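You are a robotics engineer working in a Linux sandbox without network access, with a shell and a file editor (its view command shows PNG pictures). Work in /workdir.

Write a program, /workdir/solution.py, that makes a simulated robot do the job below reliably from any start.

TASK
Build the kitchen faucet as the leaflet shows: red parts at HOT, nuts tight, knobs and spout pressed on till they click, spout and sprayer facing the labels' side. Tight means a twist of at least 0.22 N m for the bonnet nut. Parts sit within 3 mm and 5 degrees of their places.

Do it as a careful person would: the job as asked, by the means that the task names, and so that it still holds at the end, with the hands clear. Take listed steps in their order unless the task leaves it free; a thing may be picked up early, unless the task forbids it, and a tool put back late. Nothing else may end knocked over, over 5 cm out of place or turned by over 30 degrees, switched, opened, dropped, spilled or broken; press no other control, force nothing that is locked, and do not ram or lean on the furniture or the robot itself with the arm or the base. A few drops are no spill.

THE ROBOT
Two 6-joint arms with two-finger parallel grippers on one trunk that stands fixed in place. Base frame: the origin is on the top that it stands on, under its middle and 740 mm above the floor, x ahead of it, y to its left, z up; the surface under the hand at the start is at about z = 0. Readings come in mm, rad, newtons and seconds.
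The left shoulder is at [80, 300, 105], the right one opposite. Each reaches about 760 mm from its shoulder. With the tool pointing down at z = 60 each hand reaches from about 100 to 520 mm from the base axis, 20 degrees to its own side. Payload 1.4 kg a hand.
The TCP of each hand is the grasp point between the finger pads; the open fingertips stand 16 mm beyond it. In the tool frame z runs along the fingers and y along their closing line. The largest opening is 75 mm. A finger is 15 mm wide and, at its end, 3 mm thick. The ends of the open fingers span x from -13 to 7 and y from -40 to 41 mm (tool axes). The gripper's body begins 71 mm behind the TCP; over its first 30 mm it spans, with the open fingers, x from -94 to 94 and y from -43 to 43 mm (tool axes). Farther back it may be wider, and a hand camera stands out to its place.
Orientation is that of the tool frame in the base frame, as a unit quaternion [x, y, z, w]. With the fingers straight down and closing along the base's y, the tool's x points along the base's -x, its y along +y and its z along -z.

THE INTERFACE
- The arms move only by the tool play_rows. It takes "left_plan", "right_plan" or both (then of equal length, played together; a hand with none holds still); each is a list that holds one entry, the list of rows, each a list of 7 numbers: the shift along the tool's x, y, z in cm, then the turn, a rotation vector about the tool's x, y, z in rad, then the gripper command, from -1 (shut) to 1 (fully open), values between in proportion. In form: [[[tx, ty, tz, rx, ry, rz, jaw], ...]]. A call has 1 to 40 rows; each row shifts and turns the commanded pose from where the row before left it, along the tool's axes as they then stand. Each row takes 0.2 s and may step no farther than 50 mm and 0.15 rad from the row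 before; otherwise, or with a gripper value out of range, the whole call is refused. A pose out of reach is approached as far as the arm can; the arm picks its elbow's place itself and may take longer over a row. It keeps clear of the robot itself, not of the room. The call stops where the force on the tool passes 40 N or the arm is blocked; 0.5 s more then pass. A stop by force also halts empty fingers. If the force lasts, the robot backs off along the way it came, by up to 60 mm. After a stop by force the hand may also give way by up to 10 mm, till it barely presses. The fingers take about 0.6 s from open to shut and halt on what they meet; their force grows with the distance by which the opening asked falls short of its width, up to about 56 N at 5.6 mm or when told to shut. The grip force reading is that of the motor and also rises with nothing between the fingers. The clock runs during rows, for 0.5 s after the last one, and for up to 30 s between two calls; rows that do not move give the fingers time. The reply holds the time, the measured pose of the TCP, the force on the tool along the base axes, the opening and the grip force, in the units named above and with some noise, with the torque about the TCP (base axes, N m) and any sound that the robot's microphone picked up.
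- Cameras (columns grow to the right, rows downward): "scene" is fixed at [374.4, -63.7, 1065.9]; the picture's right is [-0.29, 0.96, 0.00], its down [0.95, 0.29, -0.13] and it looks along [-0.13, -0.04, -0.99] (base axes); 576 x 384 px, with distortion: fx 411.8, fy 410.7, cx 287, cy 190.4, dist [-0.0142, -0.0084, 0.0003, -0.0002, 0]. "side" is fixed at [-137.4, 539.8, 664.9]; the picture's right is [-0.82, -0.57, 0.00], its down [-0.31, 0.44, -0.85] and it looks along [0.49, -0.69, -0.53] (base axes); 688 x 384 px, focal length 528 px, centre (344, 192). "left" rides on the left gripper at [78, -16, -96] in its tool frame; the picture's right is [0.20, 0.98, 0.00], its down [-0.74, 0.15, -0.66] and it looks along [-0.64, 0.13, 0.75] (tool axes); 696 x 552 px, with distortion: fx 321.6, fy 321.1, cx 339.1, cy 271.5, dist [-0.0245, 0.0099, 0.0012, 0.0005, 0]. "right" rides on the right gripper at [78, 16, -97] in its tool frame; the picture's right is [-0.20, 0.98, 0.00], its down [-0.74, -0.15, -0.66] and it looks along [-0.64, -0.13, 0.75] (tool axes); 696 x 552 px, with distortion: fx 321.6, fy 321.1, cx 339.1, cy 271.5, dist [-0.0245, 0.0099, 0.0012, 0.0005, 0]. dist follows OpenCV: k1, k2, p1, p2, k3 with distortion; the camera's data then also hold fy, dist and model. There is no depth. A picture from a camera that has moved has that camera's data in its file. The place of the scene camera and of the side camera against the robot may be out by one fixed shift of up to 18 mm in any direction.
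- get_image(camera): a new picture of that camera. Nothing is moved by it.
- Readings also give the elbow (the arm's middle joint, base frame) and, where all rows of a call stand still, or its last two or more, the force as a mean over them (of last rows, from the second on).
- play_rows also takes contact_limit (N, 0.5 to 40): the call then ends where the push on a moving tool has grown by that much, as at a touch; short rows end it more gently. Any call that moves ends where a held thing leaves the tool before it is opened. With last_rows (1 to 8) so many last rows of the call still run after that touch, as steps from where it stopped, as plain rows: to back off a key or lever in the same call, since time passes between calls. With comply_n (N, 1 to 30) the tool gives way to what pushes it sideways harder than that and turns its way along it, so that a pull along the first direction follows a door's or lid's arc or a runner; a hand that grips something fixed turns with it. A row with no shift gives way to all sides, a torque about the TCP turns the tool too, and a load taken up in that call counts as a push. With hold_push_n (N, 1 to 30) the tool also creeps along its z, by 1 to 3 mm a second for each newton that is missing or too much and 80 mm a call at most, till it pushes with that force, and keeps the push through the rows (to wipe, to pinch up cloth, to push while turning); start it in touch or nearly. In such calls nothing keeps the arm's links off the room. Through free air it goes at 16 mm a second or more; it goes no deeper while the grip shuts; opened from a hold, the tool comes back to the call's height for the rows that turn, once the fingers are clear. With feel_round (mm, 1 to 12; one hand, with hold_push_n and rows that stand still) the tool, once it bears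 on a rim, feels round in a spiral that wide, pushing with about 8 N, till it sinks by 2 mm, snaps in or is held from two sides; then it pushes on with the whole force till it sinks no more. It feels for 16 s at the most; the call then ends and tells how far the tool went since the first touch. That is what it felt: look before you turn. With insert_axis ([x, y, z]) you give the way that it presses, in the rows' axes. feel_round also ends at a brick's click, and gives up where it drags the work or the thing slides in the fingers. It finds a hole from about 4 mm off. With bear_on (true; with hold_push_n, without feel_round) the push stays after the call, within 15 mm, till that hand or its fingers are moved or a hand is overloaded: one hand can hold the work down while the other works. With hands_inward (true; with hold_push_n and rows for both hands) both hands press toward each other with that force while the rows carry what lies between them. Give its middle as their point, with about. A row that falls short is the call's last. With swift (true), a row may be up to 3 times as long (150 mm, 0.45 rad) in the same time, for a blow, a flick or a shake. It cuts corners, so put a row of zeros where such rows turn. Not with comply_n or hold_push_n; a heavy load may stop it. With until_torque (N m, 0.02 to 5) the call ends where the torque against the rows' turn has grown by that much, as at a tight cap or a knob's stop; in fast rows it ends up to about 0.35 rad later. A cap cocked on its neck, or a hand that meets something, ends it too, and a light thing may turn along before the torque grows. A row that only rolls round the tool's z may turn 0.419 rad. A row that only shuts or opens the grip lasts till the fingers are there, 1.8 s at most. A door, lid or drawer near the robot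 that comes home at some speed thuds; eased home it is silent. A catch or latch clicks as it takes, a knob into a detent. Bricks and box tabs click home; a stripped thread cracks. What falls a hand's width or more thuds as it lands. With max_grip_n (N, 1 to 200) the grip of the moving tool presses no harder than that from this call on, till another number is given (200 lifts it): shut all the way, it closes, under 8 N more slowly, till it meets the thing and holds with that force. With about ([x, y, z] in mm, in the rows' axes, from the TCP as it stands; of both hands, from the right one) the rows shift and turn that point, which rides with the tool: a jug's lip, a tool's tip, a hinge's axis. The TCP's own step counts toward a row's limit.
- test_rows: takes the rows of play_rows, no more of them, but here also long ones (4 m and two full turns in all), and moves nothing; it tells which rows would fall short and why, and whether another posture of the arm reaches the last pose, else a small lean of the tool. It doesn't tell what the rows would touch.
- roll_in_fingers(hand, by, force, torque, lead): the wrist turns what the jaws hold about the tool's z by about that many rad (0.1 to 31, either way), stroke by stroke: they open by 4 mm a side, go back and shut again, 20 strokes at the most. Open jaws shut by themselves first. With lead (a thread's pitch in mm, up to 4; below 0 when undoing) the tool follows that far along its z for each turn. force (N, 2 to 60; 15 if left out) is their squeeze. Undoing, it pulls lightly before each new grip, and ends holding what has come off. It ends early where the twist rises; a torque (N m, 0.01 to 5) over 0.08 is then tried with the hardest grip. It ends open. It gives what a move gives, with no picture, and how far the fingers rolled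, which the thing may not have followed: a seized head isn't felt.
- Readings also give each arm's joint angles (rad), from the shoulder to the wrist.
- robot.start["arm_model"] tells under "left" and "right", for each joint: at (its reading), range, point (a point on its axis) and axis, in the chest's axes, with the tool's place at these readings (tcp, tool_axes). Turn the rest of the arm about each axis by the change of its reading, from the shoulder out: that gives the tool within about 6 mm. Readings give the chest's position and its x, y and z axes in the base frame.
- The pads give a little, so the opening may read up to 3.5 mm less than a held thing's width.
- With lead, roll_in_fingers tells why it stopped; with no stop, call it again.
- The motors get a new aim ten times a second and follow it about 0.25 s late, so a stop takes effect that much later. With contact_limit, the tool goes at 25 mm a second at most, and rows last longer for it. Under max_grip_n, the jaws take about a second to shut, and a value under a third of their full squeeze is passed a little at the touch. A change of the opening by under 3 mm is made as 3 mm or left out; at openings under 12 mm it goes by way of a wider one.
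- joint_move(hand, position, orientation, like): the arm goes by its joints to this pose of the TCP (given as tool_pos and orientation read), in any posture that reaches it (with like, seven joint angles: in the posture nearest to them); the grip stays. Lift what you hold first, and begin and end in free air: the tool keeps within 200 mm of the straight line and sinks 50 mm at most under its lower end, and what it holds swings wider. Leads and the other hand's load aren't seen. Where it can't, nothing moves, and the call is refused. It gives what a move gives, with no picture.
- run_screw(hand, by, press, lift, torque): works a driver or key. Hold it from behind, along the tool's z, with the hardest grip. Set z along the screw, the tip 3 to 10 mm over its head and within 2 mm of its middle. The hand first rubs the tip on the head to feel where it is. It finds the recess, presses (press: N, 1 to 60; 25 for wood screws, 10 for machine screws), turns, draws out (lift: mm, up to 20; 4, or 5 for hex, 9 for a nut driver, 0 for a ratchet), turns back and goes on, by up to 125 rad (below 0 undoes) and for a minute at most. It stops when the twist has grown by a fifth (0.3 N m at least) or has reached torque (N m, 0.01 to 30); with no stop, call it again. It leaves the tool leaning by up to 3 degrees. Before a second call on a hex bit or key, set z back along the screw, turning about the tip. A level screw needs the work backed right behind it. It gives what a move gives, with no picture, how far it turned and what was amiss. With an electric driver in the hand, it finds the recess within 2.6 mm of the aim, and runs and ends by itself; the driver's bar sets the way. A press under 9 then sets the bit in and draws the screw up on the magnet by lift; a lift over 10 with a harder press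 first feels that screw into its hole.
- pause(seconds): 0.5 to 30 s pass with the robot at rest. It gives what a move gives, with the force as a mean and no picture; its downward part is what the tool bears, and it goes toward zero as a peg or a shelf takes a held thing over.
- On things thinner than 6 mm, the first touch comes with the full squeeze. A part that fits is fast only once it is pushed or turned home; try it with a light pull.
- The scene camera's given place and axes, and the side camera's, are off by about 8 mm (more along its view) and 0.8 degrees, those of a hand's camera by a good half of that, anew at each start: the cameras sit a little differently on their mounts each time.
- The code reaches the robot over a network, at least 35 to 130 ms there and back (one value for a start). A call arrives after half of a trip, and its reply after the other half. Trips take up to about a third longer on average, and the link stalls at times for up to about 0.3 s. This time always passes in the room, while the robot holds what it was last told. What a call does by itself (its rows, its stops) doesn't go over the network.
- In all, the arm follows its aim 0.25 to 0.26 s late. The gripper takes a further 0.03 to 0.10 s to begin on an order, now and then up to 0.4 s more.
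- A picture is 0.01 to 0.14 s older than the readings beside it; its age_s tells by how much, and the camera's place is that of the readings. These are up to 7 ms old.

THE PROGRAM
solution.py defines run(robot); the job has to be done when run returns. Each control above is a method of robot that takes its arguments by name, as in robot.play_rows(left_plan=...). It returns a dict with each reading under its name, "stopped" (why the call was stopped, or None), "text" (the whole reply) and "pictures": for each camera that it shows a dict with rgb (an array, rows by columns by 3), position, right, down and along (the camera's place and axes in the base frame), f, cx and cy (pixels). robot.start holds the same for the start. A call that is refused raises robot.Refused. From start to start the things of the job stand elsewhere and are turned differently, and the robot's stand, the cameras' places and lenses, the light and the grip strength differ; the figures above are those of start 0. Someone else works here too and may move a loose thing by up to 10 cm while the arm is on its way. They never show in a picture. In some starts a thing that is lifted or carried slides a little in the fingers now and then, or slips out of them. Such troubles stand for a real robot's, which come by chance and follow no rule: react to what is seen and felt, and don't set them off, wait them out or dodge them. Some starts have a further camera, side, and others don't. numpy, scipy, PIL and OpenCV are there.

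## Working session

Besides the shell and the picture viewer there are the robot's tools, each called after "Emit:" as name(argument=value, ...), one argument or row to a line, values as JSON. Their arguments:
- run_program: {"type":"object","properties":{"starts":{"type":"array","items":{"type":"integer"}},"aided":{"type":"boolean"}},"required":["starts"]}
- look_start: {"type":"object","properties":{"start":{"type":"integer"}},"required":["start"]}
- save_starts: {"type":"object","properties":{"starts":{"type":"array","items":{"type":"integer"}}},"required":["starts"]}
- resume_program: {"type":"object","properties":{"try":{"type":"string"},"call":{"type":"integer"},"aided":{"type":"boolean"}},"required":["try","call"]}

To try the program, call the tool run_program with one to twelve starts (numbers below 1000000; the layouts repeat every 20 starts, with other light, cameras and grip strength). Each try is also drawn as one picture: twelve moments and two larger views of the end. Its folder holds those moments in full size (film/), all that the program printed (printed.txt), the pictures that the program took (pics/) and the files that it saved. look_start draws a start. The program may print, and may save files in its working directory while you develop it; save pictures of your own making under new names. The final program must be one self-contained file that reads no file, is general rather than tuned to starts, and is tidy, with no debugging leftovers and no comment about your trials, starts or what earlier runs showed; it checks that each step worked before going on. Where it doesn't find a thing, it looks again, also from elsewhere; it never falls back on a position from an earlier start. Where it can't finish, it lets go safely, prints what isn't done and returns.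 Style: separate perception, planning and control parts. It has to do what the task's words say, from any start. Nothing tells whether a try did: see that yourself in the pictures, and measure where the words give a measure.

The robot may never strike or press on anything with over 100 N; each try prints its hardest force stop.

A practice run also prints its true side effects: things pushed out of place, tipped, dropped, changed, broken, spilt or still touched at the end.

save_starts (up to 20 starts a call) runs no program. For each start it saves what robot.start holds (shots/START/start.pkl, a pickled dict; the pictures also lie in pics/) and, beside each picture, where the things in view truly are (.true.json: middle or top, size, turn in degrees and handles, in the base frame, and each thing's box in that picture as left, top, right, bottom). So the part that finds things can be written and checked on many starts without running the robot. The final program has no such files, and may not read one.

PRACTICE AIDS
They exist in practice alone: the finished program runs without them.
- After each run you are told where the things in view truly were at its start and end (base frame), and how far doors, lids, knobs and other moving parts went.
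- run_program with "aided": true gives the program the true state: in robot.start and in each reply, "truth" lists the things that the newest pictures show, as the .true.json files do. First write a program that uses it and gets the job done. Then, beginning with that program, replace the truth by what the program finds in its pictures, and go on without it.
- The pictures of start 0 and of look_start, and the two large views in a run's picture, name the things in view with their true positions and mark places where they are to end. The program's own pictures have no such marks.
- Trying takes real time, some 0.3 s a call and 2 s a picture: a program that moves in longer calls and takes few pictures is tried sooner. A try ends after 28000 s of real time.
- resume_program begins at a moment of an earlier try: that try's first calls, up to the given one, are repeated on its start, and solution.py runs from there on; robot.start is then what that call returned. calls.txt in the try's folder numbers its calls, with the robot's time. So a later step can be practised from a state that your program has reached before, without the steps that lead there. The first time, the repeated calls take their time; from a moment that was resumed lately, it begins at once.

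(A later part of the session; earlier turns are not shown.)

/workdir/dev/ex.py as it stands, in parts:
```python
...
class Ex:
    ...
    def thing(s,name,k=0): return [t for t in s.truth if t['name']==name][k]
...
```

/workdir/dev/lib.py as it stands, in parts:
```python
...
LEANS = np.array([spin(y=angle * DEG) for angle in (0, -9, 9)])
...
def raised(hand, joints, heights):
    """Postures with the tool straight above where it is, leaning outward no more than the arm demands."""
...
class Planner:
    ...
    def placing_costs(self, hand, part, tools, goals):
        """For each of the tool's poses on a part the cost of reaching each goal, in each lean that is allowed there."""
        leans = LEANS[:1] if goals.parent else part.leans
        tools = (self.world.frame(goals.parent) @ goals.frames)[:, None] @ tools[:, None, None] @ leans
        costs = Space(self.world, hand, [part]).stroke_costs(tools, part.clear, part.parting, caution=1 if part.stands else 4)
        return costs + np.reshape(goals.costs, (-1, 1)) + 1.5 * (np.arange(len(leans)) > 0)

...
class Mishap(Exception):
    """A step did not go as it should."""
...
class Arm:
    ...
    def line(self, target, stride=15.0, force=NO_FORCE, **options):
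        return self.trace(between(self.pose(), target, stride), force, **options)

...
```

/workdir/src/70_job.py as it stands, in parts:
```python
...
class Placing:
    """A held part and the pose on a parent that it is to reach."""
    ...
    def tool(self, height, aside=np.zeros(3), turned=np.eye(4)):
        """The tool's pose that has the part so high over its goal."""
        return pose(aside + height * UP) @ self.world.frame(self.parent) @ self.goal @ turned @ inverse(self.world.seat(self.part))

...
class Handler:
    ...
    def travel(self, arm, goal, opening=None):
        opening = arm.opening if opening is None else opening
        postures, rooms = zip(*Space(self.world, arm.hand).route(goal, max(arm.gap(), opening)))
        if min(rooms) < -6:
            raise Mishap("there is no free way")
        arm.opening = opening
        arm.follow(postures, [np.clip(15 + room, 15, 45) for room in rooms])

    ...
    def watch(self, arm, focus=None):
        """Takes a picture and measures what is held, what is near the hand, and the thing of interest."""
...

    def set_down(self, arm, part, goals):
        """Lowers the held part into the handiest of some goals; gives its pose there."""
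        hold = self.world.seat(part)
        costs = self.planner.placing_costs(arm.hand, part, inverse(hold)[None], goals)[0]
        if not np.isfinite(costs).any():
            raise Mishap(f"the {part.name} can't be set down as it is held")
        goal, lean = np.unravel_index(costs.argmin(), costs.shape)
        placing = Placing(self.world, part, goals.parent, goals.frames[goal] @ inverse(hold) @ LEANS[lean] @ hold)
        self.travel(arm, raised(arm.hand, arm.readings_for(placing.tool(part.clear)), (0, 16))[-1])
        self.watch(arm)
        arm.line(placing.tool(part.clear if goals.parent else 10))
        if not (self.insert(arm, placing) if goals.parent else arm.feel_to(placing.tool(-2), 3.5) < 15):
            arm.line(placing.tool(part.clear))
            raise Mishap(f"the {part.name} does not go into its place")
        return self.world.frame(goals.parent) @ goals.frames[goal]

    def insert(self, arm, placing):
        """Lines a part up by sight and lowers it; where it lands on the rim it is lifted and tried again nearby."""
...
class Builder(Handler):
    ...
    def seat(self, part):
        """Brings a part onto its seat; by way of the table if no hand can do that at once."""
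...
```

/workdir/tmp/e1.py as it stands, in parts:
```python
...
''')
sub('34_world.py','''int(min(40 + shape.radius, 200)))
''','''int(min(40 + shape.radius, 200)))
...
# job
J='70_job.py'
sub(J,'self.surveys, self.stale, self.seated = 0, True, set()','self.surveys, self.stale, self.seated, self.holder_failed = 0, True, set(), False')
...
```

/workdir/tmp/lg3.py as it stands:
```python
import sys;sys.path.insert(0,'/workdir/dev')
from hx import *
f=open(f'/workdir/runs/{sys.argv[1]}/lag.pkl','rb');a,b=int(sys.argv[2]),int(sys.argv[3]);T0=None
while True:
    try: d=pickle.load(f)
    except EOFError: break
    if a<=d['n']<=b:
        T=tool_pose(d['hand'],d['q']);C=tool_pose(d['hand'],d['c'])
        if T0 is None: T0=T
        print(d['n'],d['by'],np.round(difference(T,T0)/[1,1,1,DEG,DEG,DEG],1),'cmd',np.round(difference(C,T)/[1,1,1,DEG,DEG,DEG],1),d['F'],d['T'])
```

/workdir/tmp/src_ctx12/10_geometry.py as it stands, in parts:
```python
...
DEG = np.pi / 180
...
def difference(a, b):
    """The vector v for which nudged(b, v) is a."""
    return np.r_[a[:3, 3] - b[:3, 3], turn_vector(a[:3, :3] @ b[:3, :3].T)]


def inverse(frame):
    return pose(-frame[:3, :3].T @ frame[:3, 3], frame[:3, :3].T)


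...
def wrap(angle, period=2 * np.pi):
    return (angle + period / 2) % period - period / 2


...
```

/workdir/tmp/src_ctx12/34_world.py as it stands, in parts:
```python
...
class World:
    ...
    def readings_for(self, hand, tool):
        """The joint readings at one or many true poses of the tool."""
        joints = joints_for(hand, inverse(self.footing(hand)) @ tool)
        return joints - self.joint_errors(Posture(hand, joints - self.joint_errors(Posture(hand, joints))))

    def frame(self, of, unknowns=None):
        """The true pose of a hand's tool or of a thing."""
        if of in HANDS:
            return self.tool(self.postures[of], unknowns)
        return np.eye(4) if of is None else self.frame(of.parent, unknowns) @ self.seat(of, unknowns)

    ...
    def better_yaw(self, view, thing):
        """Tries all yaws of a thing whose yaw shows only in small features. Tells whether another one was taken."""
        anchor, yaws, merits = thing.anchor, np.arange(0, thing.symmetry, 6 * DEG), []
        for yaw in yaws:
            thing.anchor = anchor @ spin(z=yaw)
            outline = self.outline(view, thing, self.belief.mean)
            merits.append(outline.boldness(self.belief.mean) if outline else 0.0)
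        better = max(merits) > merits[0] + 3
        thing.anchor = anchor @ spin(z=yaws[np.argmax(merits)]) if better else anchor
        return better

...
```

View /workdir/tmp/a.png

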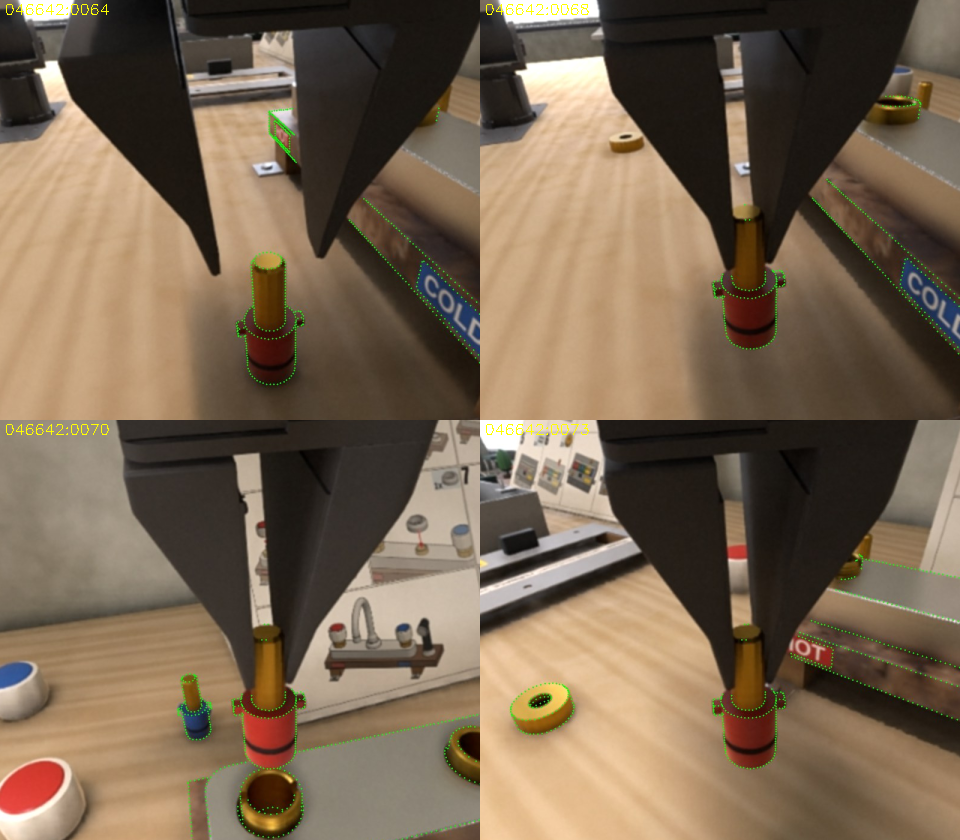

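```bash
cd /workdir && python3 - <<'E'
import sys;sys.path.insert(0,'dev');from ed import sub
sub('34_world.py','''thing.anchor, np.arange(0, thing.symmetry, 6 * DEG), []''','''thing.anchor, wrap(np.arange(0, thing.symmetry, 6 * DEG), thing.symmetry), []''')
sub('70_job.py','''    def set_down(self, arm, part, goals):
        """Lowers the held part into the handiest of some goals; gives its pose there."""
        hold = self.world.seat(part)
        costs = self.planner.placing_costs(arm.hand, part, inverse(hold)[None], goals)[0]
        if not np.isfinite(costs).any():
            raise Mishap(f"the {part.name} can't be set down as it is held")
        goal, lean = np.unravel_index(costs.argmin(), costs.shape)
        placing = Placing(self.world, part, goals.parent, goals.frames[goal] @ inverse(hold) @ LEANS[lean] @ hold)
        self.travel(arm, raised(arm.hand, arm.readings_for(placing.tool(part.clear)), (0, 16))[-1])
        self.watch(arm)
        arm.line(''','''    def carry_over(self, arm, part, goals):
        """Brings the held part over the handiest of some goals, choosing anew if it has turned in the fingers."""
        for _ in range(3):
            hold = self.world.seat(part)
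            costs = self.planner.placing_costs(arm.hand, part, inverse(hold)[None], goals)[0]
            if not np.isfinite(costs).any():
                break
            goal, lean = np.unravel_index(costs.argmin(), costs.shape)
            placing = Placing(self.world, part, goals.parent, goals.frames[goal] @ inverse(hold) @ LEANS[lean] @ hold)
            self.travel(arm, raised(arm.hand, arm.readings_for(placing.tool(part.clear)), (0, 16))[-1])
            self.watch(arm)
            if np.linalg.norm(difference(self.world.seat(part), hold)[3:]) < 15 * DEG:
                return placing, goals.frames[goal]
        raise Mishap(f"the {part.name} can't be set down as it is held")

    def set_down(self, arm, part, goals):
        """Lowers the held part into the handiest of some goals; gives its pose there."""
        placing, goal = self.carry_over(arm, part, goals)
        arm.line(''')
sub('70_job.py','''        return self.world.frame(goals.parent) @ goals.frames[goal]
''','''        return self.world.frame(goals.parent) @ goal
''')
E
python3 build.py; grep -n "def wrap" -A4 src/10_geometry.py; ./lg 046_start642 140 345 | cut -c1-170
```

```text
68:def wrap(angle, period=2 * np.pi):
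69-    return (angle + period / 2) % period - period / 2
70-
71-
72-def heading(frame):
141 left blue cartridge [0.9 -0.3 0.4 0.3]
141 STEP 3 seat bonnet nut
147 felt [-0.4 1.0 2.0] [0.5 0.1 0.0] F [-1.1, -0.4, 0.3]
147 reached bonnet nut right cost 1.2 pitch 20 head 15 lean 20 [-3.9 -1.0 19.8] goal None miss [-0.4 1.0 2.0]
148 gap 33.2 55.2
151 >> row 5 (right): the held thing left the tool
151 !! seat bonnet nut: row 5 (right): the held thing left the tool
188 find bonnet nut 0.84 [260.7 103.3 5.7] tilt 0 10s
191 find bonnet nut 0.83 [260.5 103.4 5.7] tilt 0 11s
196 find bonnet nut 0.82 [260.6 103.6 5.7] tilt 0 12s
203 felt [-0.1 -0.8 -0.4] [0.2 -0.0 0.1] F [0.7, 0.2, 0.0]
203 reached bonnet nut right cost 1.2 pitch 20 head 105 lean 20 [1.0 -3.9 19.8] goal None miss [-0.1 -0.8 -0.4]
204 gap 33.8 55.1
215 felt [-0.6 0.6 2.0] [0.0 0.0 0.1] F [2.0, 1.5, 4.6]
216 entered bonnet nut [0.1 0.4 -0.2] -> [0.1 0.1 0.1]
216 down bonnet nut [376.4 8.3 76.4] tilt 0 is 0 pitch 19
221 left bonnet nut [0.3 -0.0 0.2 0.0]
221 STEP 4 tighten bonnet nut
233 felt [-0.6 0.6 -2.9] [0.1 0.2 0.1] F [-0.3, 0.3, -0.2]
233 reached bonnet nut left cost 1.7 pitch 10 head 60 lean 10 [-1.0 -1.8 19.5] goal -3.403392041388943 miss [-0.6 0.6 -2.9]
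234 gap 34.1 20.5
235 stroke 31 rows -> True turned 165.3 F [1.3, -0.1, 0.3] T [0.09, 0.15, 0.05] gap 34.1
239 gap 34.1 21.5
240 stroke 31 rows -> True turned 165.6 F [2.2, -1.1, 1.0] T [0.03, 0.16, 0.05] gap 33.8
244 gap 34.4 20.9
245 stroke 31 rows -> True turned 165.5 F [0.5, -0.3, 0.0] T [0.06, 0.14, 0.06] gap 34.4
249 gap 33.8 21.0
250 stroke 31 rows -> True turned 165.2 F [-1.5, 1.5, 0.7] T [0.12, 0.21, 0.05] gap 33.5
254 gap 34.4 21.6
255 stroke 31 rows -> True turned 165.5 F [-2.1, 3.2, -0.2] T [0.05, 0.05, 0.05] gap 34.4
259 gap 33.5 21.9
260 >> row 19 (left): the torque grew by the amount asked
260 stroke 31 rows -> False turned -109.0 F [1.0, 0.9, -0.5] T [-0.07, 0.18, -0.09] gap 33.5
265 gap 33.8 55.3
266 >> row 8 (left): the torque grew by the amount asked
266 stroke 36 rows -> False turned -6.9 F [1.2, 0.5, 1.2] T [0.07, 0.12, 0.08] gap 33.8
275 left bonnet nut [0.2 0.5 0.3 0.0]
275 STEP 5 seat bonnet nut
280 !! seat bonnet nut: the bonnet nut is not where it was
317 find bonnet nut 0.85 [115.6 57.7 5.8] tilt 0 11s
321 find bonnet nut 0.82 [117.2 57.9 5.8] tilt 0 12s
327 find bonnet nut 0.79 [117.3 58.1 5.8] tilt 0 12s
333 felt [-0.7 0.6 0.4] [0.3 -0.4 0.2] F [0.0, 0.1, 0.3]
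333 reached bonnet nut right cost 1.3 pitch 20 head 120 lean 20 [2.0 -3.5 19.8] goal None miss [-0.7 0.6 0.4]
334 gap 33.5 54.9
337 >> row 9 (right): the held thing left the tool
337 !! seat bonnet nut: row 9 (right): the held thing left the tool
```

Emit:
run_program(
  starts=[650,651,652,653,654,655],
)

```text
start 650: the program ran to its end; ended at 966 s after 537 calls; force stops 0; side effects: none; picture: runs/047_start650/film.png
truly, at the start (base frame, mm): deck plate middle [218.0, -97.0, 13.0], turned -101.0 degrees; red cartridge middle [295.0, 71.0, 27.0], turned -148.0 degrees; blue cartridge middle [383.0, -111.0, 27.0], turned 167.0 degrees; spout ring middle [129.0, -224.0, 8.0], turned 180.0 degrees; side sprayer middle [192.0, -409.0, 60.0], turned 81.0 degrees; bonnet nut middle [121.0, 15.0, 6.0], turned 89.0 degrees; red knob middle [390.0, 66.0, 19.0], turned -164.0 degrees; bonnet nut middle [26.0, 105.0, 6.0], turned -134.0 degrees; blue knob middle [277.0, 158.0, 19.0], turned 77.0 degrees; spout middle [365.0, -388.0, 101.0], turned 157.0 degrees; panel cover middle [295.0, 295.0, 30.0], turned -180.0 degrees; cover rest middle [295.0, 295.0, 9.0], turned -90.0 degrees; faucet leaflet middle [558.0, -119.0, 133.0], turned -87.0 degrees; parts holder middle [290.0, -422.0, 15.0], turned -113.0 degrees; panel leaflet middle [564.0, 570.0, 133.0], turned -90.0 degrees
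truly, at the end (base frame, mm): deck plate middle [325.0, -145.0, 58.0], turned -90.0 degrees; red cartridge middle [325.0, -44.0, 80.0], turned 87.0 degrees; blue cartridge middle [325.0, -247.0, 80.0], turned 87.0 degrees; spout ring middle [325.0, -145.0, 78.0], turned -30.0 degrees; side sprayer middle [320.0, -317.0, 89.0], turned -89.0 degrees; bonnet nut middle [325.0, -247.0, 77.0], turned 73.0 degrees; red knob middle [325.0, -44.0, 107.0], turned 179.0 degrees; bonnet nut middle [325.0, -43.0, 77.0], turned 150.0 degrees; blue knob middle [325.0, -247.0, 107.0], turned 16.0 degrees; spout middle [266.0, -146.0, 149.0], turned -89.0 degrees; parts holder middle [290.0, -422.0, 15.0], turned -114.0 degrees
DONE surveys 1 |

start 651: the program ran to its end; ended at 1568 s after 772 calls; force stops 0; side effects: none; picture: runs/047_start651/film.png
truly, at the start (base frame, mm): deck plate middle [254.0, -13.0, 13.0], turned -66.0 degrees; red cartridge middle [361.0, 159.0, 27.0], turned -18.0 degrees; blue cartridge middle [493.0, 222.0, 27.0], turned -111.0 degrees; spout ring middle [260.0, -185.0, 8.0], turned -101.0 degrees; side sprayer middle [378.0, -395.0, 60.0], turned 140.0 degrees; bonnet nut middle [101.0, 79.0, 6.0], turned -12.0 degrees; red knob middle [441.0, -24.0, 19.0], turned 25.0 degrees; bonnet nut middle [224.0, 228.0, 6.0], turned -171.0 degrees; blue knob middle [451.0, 141.0, 19.0], turned 6.0 degrees; spout middle [347.0, -256.0, 101.0], turned 166.0 degrees; panel cover middle [345.0, 395.0, 30.0], turned -180.0 degrees; cover rest middle [345.0, 395.0, 9.0], turned -90.0 degrees; parts holder middle [279.0, -302.0, 15.0], turned -104.0 degrees; faucet leaflet middle [604.0, -114.0, 133.0], turned -88.0 degrees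; panel leaflet middle [614.0, 670.0, 133.0], turned -90.0 degrees
truly, at the end (base frame, mm): deck plate middle [375.0, -46.0, 58.0], turned -90.0 degrees; red cartridge middle [375.0, 56.0, 80.0], turned 88.0 degrees; blue cartridge middle [375.0, -147.0, 80.0], turned -93.0 degrees; spout ring middle [375.0, -45.0, 78.0], turned -41.0 degrees; side sprayer middle [370.0, -217.0, 89.0], turned -91.0 degrees; bonnet nut middle [375.0, -147.0, 77.0], turned -97.0 degrees; red knob middle [375.0, 56.0, 107.0], turned 54.0 degrees; bonnet nut middle [375.0, 57.0, 77.0], turned 107.0 degrees; blue knob middle [375.0, -147.0, 107.0], turned 19.0 degrees; spout middle [316.0, -45.0, 149.0], turned -90.0 degrees; panel cover middle [345.0, 395.0, 30.0], turned -180.0 degrees; cover rest middle [345.0, 395.0, 9.0], turned -90.0 degrees
DONE surveys 4 | seat deck plate: stopped in row 5 (right hand): the held thing left the tool; the commanded pose is now the me | seat red knob: a pose is out of reach | seat red knob: stopped in row 19 (left hand): the held thing left the tool; the commanded pose is now the meas

start 652: the program ran to its end; ended at 1337 s after 675 calls; force stops 0; side effects: none; picture: runs/047_start652/film.png
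truly, at the start (base frame, mm): deck plate middle [225.0, 60.0, 13.0], turned -68.0 degrees; red cartridge middle [438.0, 45.0, 27.0], turned -55.0 degrees; blue cartridge middle [357.0, 172.0, 27.0], turned 166.0 degrees; spout ring middle [105.0, -26.0, 8.0], turned 146.0 degrees; side sprayer middle [302.0, -337.0, 60.0], turned 54.0 degrees; bonnet nut middle [148.0, 251.0, 6.0], turned 32.0 degrees; red knob middle [410.0, 239.0, 19.0], turned -100.0 degrees; bonnet nut middle [176.0, 323.0, 6.0], turned 3.0 degrees; blue knob middle [343.0, 287.0, 19.0], turned 0.0 degrees; spout middle [363.0, -193.0, 101.0], turned 161.0 degrees; parts holder middle [291.0, -233.0, 15.0], turned -109.0 degrees; panel cover middle [345.0, 445.0, 30.0], turned -180.0 degrees; cover rest middle [345.0, 445.0, 9.0], turned -90.0 degrees; faucet leaflet middle [611.0, -16.0, 133.0], turned -89.0 degrees
truly, at the end (base frame, mm): deck plate middle [375.0, 4.0, 58.0], turned -90.0 degrees; red cartridge middle [375.0, 106.0, 80.0], turned -93.0 degrees; blue cartridge middle [375.0, -97.0, 80.0], turned -93.0 degrees; spout ring middle [375.0, 5.0, 78.0], turned 27.0 degrees; side sprayer middle [369.0, -166.0, 89.0], turned -92.0 degrees; bonnet nut middle [375.0, -97.0, 77.0], turned 55.0 degrees; red knob middle [375.0, 106.0, 107.0], turned 110.0 degrees; bonnet nut middle [375.0, 107.0, 77.0], turned -122.0 degrees; blue knob middle [375.0, -97.0, 107.0], turned -46.0 degrees; spout middle [316.0, 5.0, 149.0], turned -90.0 degrees; panel cover middle [345.0, 445.0, 30.0], turned -180.0 degrees; cover rest middle [345.0, 445.0, 9.0], turned -90.0 degrees
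DONE surveys 2 |

start 653: the program ran to its end; ended at 1213 s after 645 calls; force stops 0; side effects: none; picture: runs/047_start653/film.png
truly, at the start (base frame, mm): deck plate middle [162.0, -111.0, 13.0], turned 75.0 degrees; red cartridge middle [420.0, -16.0, 27.0], turned 169.0 degrees; blue cartridge middle [78.0, 52.0, 27.0], turned 8.0 degrees; spout ring middle [175.0, -294.0, 8.0], turned 78.0 degrees; side sprayer middle [338.0, -497.0, 60.0], turned 112.0 degrees; bonnet nut middle [197.0, 79.0, 6.0], turned -71.0 degrees; red knob middle [397.0, 55.0, 19.0], turned 148.0 degrees; bonnet nut middle [133.0, 152.0, 6.0], turned -9.0 degrees; blue knob middle [283.0, 151.0, 19.0], turned -145.0 degrees; spout middle [363.0, -332.0, 101.0], turned -160.0 degrees; panel cover middle [295.0, 295.0, 30.0], turned -180.0 degrees; cover rest middle [295.0, 295.0, 9.0], turned -90.0 degrees; parts holder middle [332.0, -408.0, 15.0], turned -70.0 degrees; faucet leaflet middle [568.0, -135.0, 133.0], turned -90.0 degrees; panel leaflet middle [564.0, 570.0, 133.0], turned -90.0 degrees
truly, at the end (base frame, mm): deck plate middle [325.0, -145.0, 58.0], turned 90.0 degrees; red cartridge middle [325.0, -44.0, 80.0], turned 88.0 degrees; blue cartridge middle [325.0, -246.0, 80.0], turned 87.0 degrees; spout ring middle [325.0, -145.0, 78.0], turned -147.0 degrees; side sprayer middle [401.0, -268.0, 38.0], turned 3.0 degrees; bonnet nut middle [325.0, -247.0, 77.0], turned -105.0 degrees; red knob middle [325.0, -44.0, 107.0], turned 104.0 degrees; bonnet nut middle [325.0, -43.0, 77.0], turned 5.0 degrees; blue knob middle [325.0, -246.0, 107.0], turned 94.0 degrees; spout middle [266.0, -146.0, 149.0], turned -89.0 degrees; parts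 holder middle [332.0, -405.0, 15.0], turned -72.0 degrees; panel cover middle [295.0, 295.0, 30.0], turned -180.0 degrees
DONE surveys 2 | seat blue cartridge: stopped in row 7 (right hand): the held thing left the tool; the commanded pose is now th

start 654: the program ran to its end; ended at 1364 s after 678 calls; force stops 0; side effects: none; picture: runs/047_start654/film.png
truly, at the start (base frame, mm): deck plate middle [202.0, -81.0, 13.0], turned 96.0 degrees; red cartridge middle [208.0, 164.0, 27.0], turned 141.0 degrees; blue cartridge middle [475.0, 159.0, 27.0], turned -141.0 degrees; spout ring middle [278.0, -278.0, 8.0], turned -160.0 degrees; side sprayer middle [299.0, -439.0, 60.0], turned 179.0 degrees; bonnet nut middle [92.0, 44.0, 6.0], turned 43.0 degrees; red knob middle [390.0, 81.0, 19.0], turned 132.0 degrees; bonnet nut middle [266.0, 120.0, 6.0], turned -112.0 degrees; blue knob middle [411.0, 188.0, 19.0], turned 89.0 degrees; spout middle [410.0, -301.0, 101.0], turned -179.0 degrees; panel cover middle [345.0, 345.0, 30.0], turned -180.0 degrees; cover rest middle [345.0, 345.0, 9.0], turned -90.0 degrees; parts holder middle [356.0, -363.0, 15.0], turned -89.0 degrees; faucet leaflet middle [614.0, -125.0, 133.0], turned -90.0 degrees; panel leaflet middle [614.0, 620.0, 133.0], turned -90.0 degrees
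truly, at the end (base frame, mm): deck plate middle [376.0, -95.0, 58.0], turned 90.0 degrees; red cartridge middle [375.0, 7.0, 80.0], turned 87.0 degrees; blue cartridge middle [375.0, -196.0, 80.0], turned -92.0 degrees; spout ring middle [375.0, -95.0, 78.0], turned -130.0 degrees; side sprayer middle [369.0, -267.0, 89.0], turned -90.0 degrees; bonnet nut middle [375.0, -197.0, 77.0], turned 146.0 degrees; red knob middle [375.0, 7.0, 107.0], turned 177.0 degrees; bonnet nut middle [375.0, 7.0, 77.0], turned -72.0 degrees; blue knob middle [375.0, -196.0, 107.0], turned -1.0 degrees; spout middle [316.0, -95.0, 149.0], turned -90.0 degrees; panel cover middle [345.0, 345.0, 30.0], turned -180.0 degrees
DONE surveys 3 | seat spout: stopped in row 5 (right hand): the held thing left the tool; the commanded pose is now the measure

start 655: the program ran to its end; ended at 1602 s after 861 calls; force stops 0; side effects: none; picture: runs/047_start655/film.png
truly, at the start (base frame, mm): deck plate middle [428.0, -89.0, 13.0], turned -90.0 degrees; red cartridge middle [170.0, -229.0, 27.0], turned -54.0 degrees; blue cartridge middle [139.0, -62.0, 27.0], turned -158.0 degrees; spout ring middle [207.0, -331.0, 8.0], turned -70.0 degrees; side sprayer middle [344.0, -447.0, 60.0], turned 136.0 degrees; bonnet nut middle [214.0, -45.0, 6.0], turned -2.0 degrees; red knob middle [394.0, 107.0, 19.0], turned 172.0 degrees; bonnet nut middle [119.0, 109.0, 6.0], turned -130.0 degrees; blue knob middle [502.0, 206.0, 19.0], turned -161.0 degrees; spout middle [390.0, -329.0, 101.0], turned -180.0 degrees; panel cover middle [295.0, 345.0, 30.0], turned -180.0 degrees; cover rest middle [295.0, 345.0, 9.0], turned -90.0 degrees; parts holder middle [335.0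, -390.0, 15.0], turned -90.0 degrees; panel leaflet middle [564.0, 620.0, 133.0], turned -90.0 degrees; faucet leaflet middle [564.0, -125.0, 133.0], turned -90.0 degrees
truly, at the end (base frame, mm): deck plate middle [326.0, -96.0, 58.0], turned -90.0 degrees; red cartridge middle [325.0, 7.0, 80.0], turned 87.0 degrees; blue cartridge middle [325.0, -196.0, 80.0], turned 87.0 degrees; spout ring middle [325.0, -95.0, 78.0], turned 59.0 degrees; side sprayer middle [320.0, -267.0, 89.0], turned -90.0 degrees; bonnet nut middle [325.0, -197.0, 77.0], turned 56.0 degrees; red knob middle [325.0, 7.0, 107.0], turned 51.0 degrees; bonnet nut middle [325.0, 7.0, 77.0], turned -176.0 degrees; blue knob middle [325.0, -196.0, 107.0], turned 153.0 degrees; spout middle [266.0, -95.0, 149.0], turned -90.0 degrees; panel cover middle [295.0, 345.0, 30.0], turned -180.0 degrees; cover rest middle [295.0, 345.0, 9.0], turned -90.0 degrees; parts holder middle [334.0, -390.0, 15.0], turned -90.0 degrees
DONE surveys 3 | seat spout: the spout does not go into its place
```

```bash
cd /workdir; grep STEP runs/047_start653/log.txt | tail -4; sed -n '/STEP 16/,$p' runs/047_start653/log.txt | cut -c1-230
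```

```text
[565 1082s] STEP 14 press spout
[586 1107s] STEP 15 face spout
[586 1107s] STEP 16 seat side sprayer
[615 1162s] STEP 17 face side sprayer
[586 1107s] STEP 16 seat side sprayer
[586 1107s]   route r [27]
[588 1111s]    see r holder 0.75/0.6 3.5mm 2.1d; side sprayer 0.63/1.0 1.2mm 0.6d; side sprayer 0.63/1.0 1.3mm 0.6d
[588 1111s]   route r [30]
[591 1115s]    see r holder 0.74/0.7 0.6mm 0.1d; side sprayer 0.61/1.0 0.2mm 0.1d; side sprayer 0.62/1.0 0.4mm 0.2d
[592 1118s]   settled x1 [0.5 0.5 0.8] [-0.1 0.2 0.2]
[593 1120s]   felt [-0.0 0.7 -0.2] [-0.2 0.1 0.1] F [0.0, -1.3, 0.4]
[593 1120s]  reached side sprayer right cost 2.0 pitch 20 head 21 lean 20 [1.3 -0.0 99.8] goal None miss [-0.0 0.7 -0.2]
[594 1121s]   gap 30.8 50.2
[598 1134s]    see r side sprayer 0.66/0.8 1.2mm 0.6d; side sprayer 0.66/0.8 1.2mm 0.6d; holder 0.76/0.7 0.4mm 0.1d
[598 1134s]   drawn True holder [0.1 -0.0 0.0 -0.1 -0.0 -0.0] [0.1, 0.8, -2.3]
[598 1134s]   route r [26, 32]
[600 1140s]    see r side sprayer 0.65/0.8 0.5mm 0.5d; side sprayer 0.67/0.8 0.6mm 0.6d; blue knob 0.86/0.5 0.2mm 0.1d; holder 0.90/0.7 0.2mm 0.3d
[603 1145s]   settled x1 [0.7 0.6 2.2] [-0.3 -0.1 -0.1]
[604 1145s]    see r side sprayer 0.67/0.8 0.0mm 0.1d; side sprayer 0.68/0.8 0.0mm 0.2d; blue knob 0.84/0.6 0.8mm 0.1d; holder 0.91/0.6 0.3mm 0.2d
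[607 1152s]   settled x3 [-0.1 0.4 0.1] [-0.1 0.1 0.2]
[608 1152s]    see r side sprayer 0.67/0.8 0.1mm 0.1d; side sprayer 0.68/0.8 0.1mm 0.1d; blue knob 0.87/0.6 0.5mm 0.1d; holder 0.91/0.7 0.2mm 0.0d
[609 1156s]   felt [-0.5 -1.1 1.2] [-0.1 0.1 -0.1] F [1.7, 0.3, 3.0]
[610 1156s]    see r side sprayer 0.70/0.6 1.2mm 0.4d; side sprayer 0.72/0.6 2.5mm 0.8d; blue knob 0.57/0.9 0.8mm 0.1d; holder 0.92/0.6 0.3mm 0.1d
[610 1156s]   entered side sprayer [-1.1 0.9 -0.7] -> [-0.1 0.4 -0.2]
[610 1156s]   down side sprayer [324.7 -314.8 29.8] tilt 0 is 0 pitch 19
[611 1158s]   bear 0 moved [-0.2 -0.2 -0.1] [-0.1 0.0 0.1] F [-0.3, -0.1, -1.1] T [0.0, -0.03, -0.05]
[614 1160s]    see r blue knob 0.85/0.6 0.2mm 0.0d; holder 0.91/0.6 0.2mm 0.1d; side sprayer 0.71/0.8 0.5mm 0.4d; side sprayer 0.71/0.8 0.6mm 0.5d
[615 1162s]  left side sprayer [0.3 -0.4 0.3 135.4]
[615 1162s] STEP 17 face side sprayer
[615 1162s]   route r [27]
[617 1164s]    see r blue knob 0.88/0.8 0.2mm 0.0d; holder 0.85/0.7 0.8mm 0.2d; side sprayer 0.69/0.9 0.4mm 0.4d; side sprayer 0.72/0.9 1.0mm 0.3d
[617 1164s]   route r [26]
[621 1170s]   settled x2 [0.3 0.4 1.6] [0.0 0.4 0.1]
[622 1170s]    see r blue knob 0.89/0.9 0.3mm 0.0d; holder 0.85/0.6 0.2mm 0.0d; side sprayer 0.66/0.9 0.2mm 0.2d; side sprayer 0.66/0.9 0.5mm 0.5d
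[623 1172s]   felt [0.5 0.4 -2.1] [-0.0 0.5 0.3] F [0.5, 0.5, 0.4]
[623 1172s]  reached side sprayer right cost 1.8 pitch 0 head -45 lean -0 [0.0 0.0 98.7] goal -1.4165410253477684 miss [0.5 0.4 -2.1]
[624 1174s]   gap 31.9 49.6
[626 1178s]   bear 0 moved [-0.0 -0.4 -0.1] [-0.1 0.0 0.1] F [0.9, -0.1, 0.6] T [-0.03, 0.0, 0.02]
[629 1181s]    see r blue knob 0.75/1.0 0.8mm 0.1d; holder 0.59/0.7 0.4mm 0.0d; side sprayer 0.68/0.9 0.7mm 1.3d; side sprayer 0.69/0.9 1.2mm 1.6d
[630 1183s]  left side sprayer [0.5 0.3 0.6 55.3]
[630 1183s]   route r [27, 34]
[632 1190s]    see r body 0.69/0.6 1.1mm 0.1d; deck plate 0.55/0.3 0.0mm 0.0d; blue knob 0.78/0.8 0.1mm 0.0d; bonnet nut 0.86/0.3 0.0mm 0.0d; spout 0.77/0.4 0.5mm 0.1d; holder 0.54/0.5 0.6mm 0.4d; side sprayer 0.63/0.8 0.3mm 0.8d;
[632 1190s]   route r [28]
[635 1193s]    see r body 0.72/0.6 0.4mm 0.1d; deck plate 0.50/0.3 0.0mm 0.0d; blue knob 0.71/0.7 0.1mm 0.0d; bonnet nut 0.89/0.3 0.0mm 0.0d; spout 0.83/0.2 0.2mm 0.3d; holder 0.53/0.5 0.1mm 0.0d; side sprayer 0.59/0.8 0.2mm 0.9d;
[636 1196s]   settled x1 [0.8 -0.4 -0.5] [-0.1 0.1 -0.1]
[637 1198s]   felt [1.2 0.0 -1.3] [-0.1 0.4 0.0] F [1.7, 0.2, -0.1]
[637 1198s]  reached side sprayer right cost 1.0 pitch 11 head 56 lean 10 [-0.6 0.0 99.5] goal -0.9699493656465172 miss [1.2 0.0 -1.3]
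[638 1198s]   gap 29.2 50.0
[640 1202s]   bear 0 moved [0.0 0.4 -0.1] [0.1 0.0 0.1] F [0.0, -0.8, 0.1] T [-0.01, 0.02, -0.01]
[643 1205s]    see r blue knob 0.73/1.0 0.3mm 0.1d; bonnet nut 0.71/0.2 0.1mm 0.0d; holder 0.71/0.8 0.6mm 0.3d; side sprayer 0.24/0.7 1.0mm 8.0d; side sprayer 0.26/0.7 5.5mm 17.5d
[644 1207s]  left side sprayer [0.0 0.0 0.0 0.9]
[644 1207s]   route r [31]
```

View /workdir/runs/047_start653/film.png

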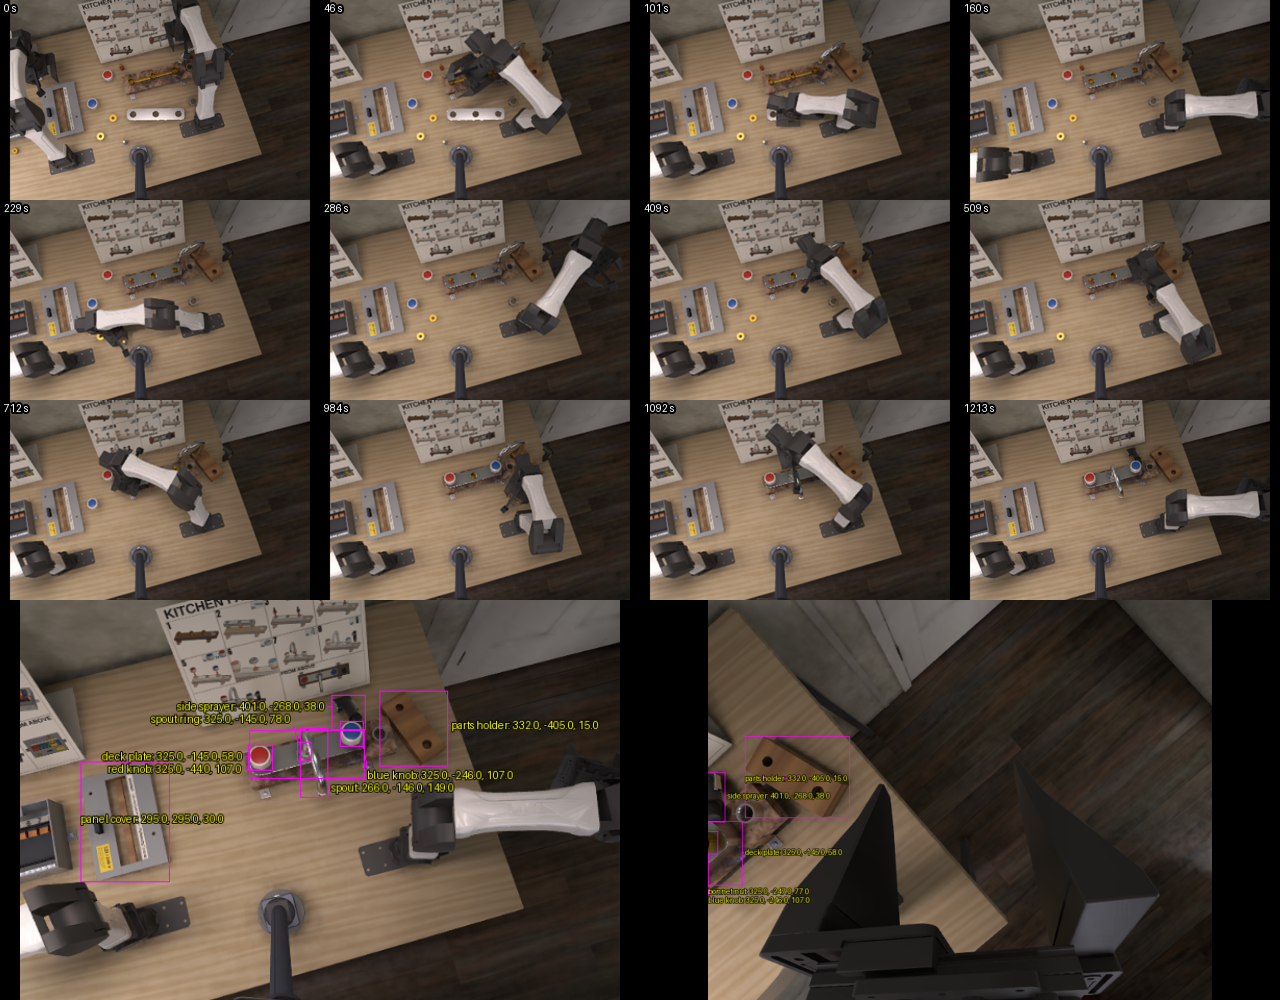

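```bash
cd /workdir && ./crop 2 0.65 0 0 1392 1104 047_start653 629 632 635 643; python3 tmp/lg3.py 047_start653 636 645 2>&1 | tail -30; tail -14 runs/047_start653/calls.txt | cut -c1-250
```

```text
636 settle [0. 0. 0. 0. 0. 0.] cmd [-0.8  0.3  0.5  0.1 -0.1  0.1] [1.2, 0.2, 0.4] [0.02, -0.01, -0.03]
637 trace [  0.4   0.4 -27.2  -0.    0.3   0.1] cmd [-1.7  0.1 -0.1  0.2 -0.4 -0. ] [1.7, 0.2, -0.1] [0.0, 0.04, 0.02]
638 set_opening [ -0.1   0.5 -27.6   0.1   0.    0.1] cmd [-1.2  0.   0.3  0.1 -0.2 -0. ] [-0.4, 0.0, 0.2] [-0.03, -0.01, -0.02]
639 trace [ -1.5  -0.4 -27.6  -0.   -1.2 -55.5] cmd [ 0.5 -0.7 -0.1 -0.  -0.3 -0.5] [-0.8, 0.5, 0.0] [0.02, 0.0, 0.0]
640 bear_down [ -1.5  -0.1 -27.7   0.   -1.1 -55.5] cmd [-0.  -0.4  0.1 -0.1 -0.  -0.1] [0.0, -0.8, 0.1] [-0.01, 0.02, -0.01]
641 set_opening [ -1.5   0.1 -27.7   0.   -1.1 -55.4] cmd [-0.  -0.5  0.1 -0.1 -0.  -0.1] [-0.9, 0.9, 0.4] [0.0, -0.03, 0.0]
642 trace [ -2.8   0.5   0.3   0.1  -1.2 -55.4] cmd [ 1.5 -0.4  0.5  0.   0.3 -0.1] [-1.4, -0.2, -1.4] [-0.02, -0.03, -0.03]
644 trace [ -1.5   0.6  27.2   0.   -1.1 -55.3] cmd [ 0.3 -0.6  0.1  0.   0.3 -0.1] [-0.8, 0.9, -1.9] [0.0, 0.02, 0.0]
645 follow [-211.9 -278.5  157.9  -53.1   -3.9   87.4] cmd [ 0.4  1.3  3.1 -0.6 -0.4 -0.4] [0.0, -1.1, 0.8] [0.02, 0.06, 0.03]
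632 1189.7 s get_image
633 1191.7 s play_rows
634 1192.7 s play_rows
635 1192.8 s get_image
636 1195.8 s play_rows
637 1197.5 s play_rows
638 1198.5 s play_rows
639 1201.7 s play_rows
640 1202.5 s play_rows
641 1203.5 s play_rows
642 1204.7 s play_rows
643 1204.8 s get_image
644 1206.6 s play_rows
645 1213.4 s play_rows
```

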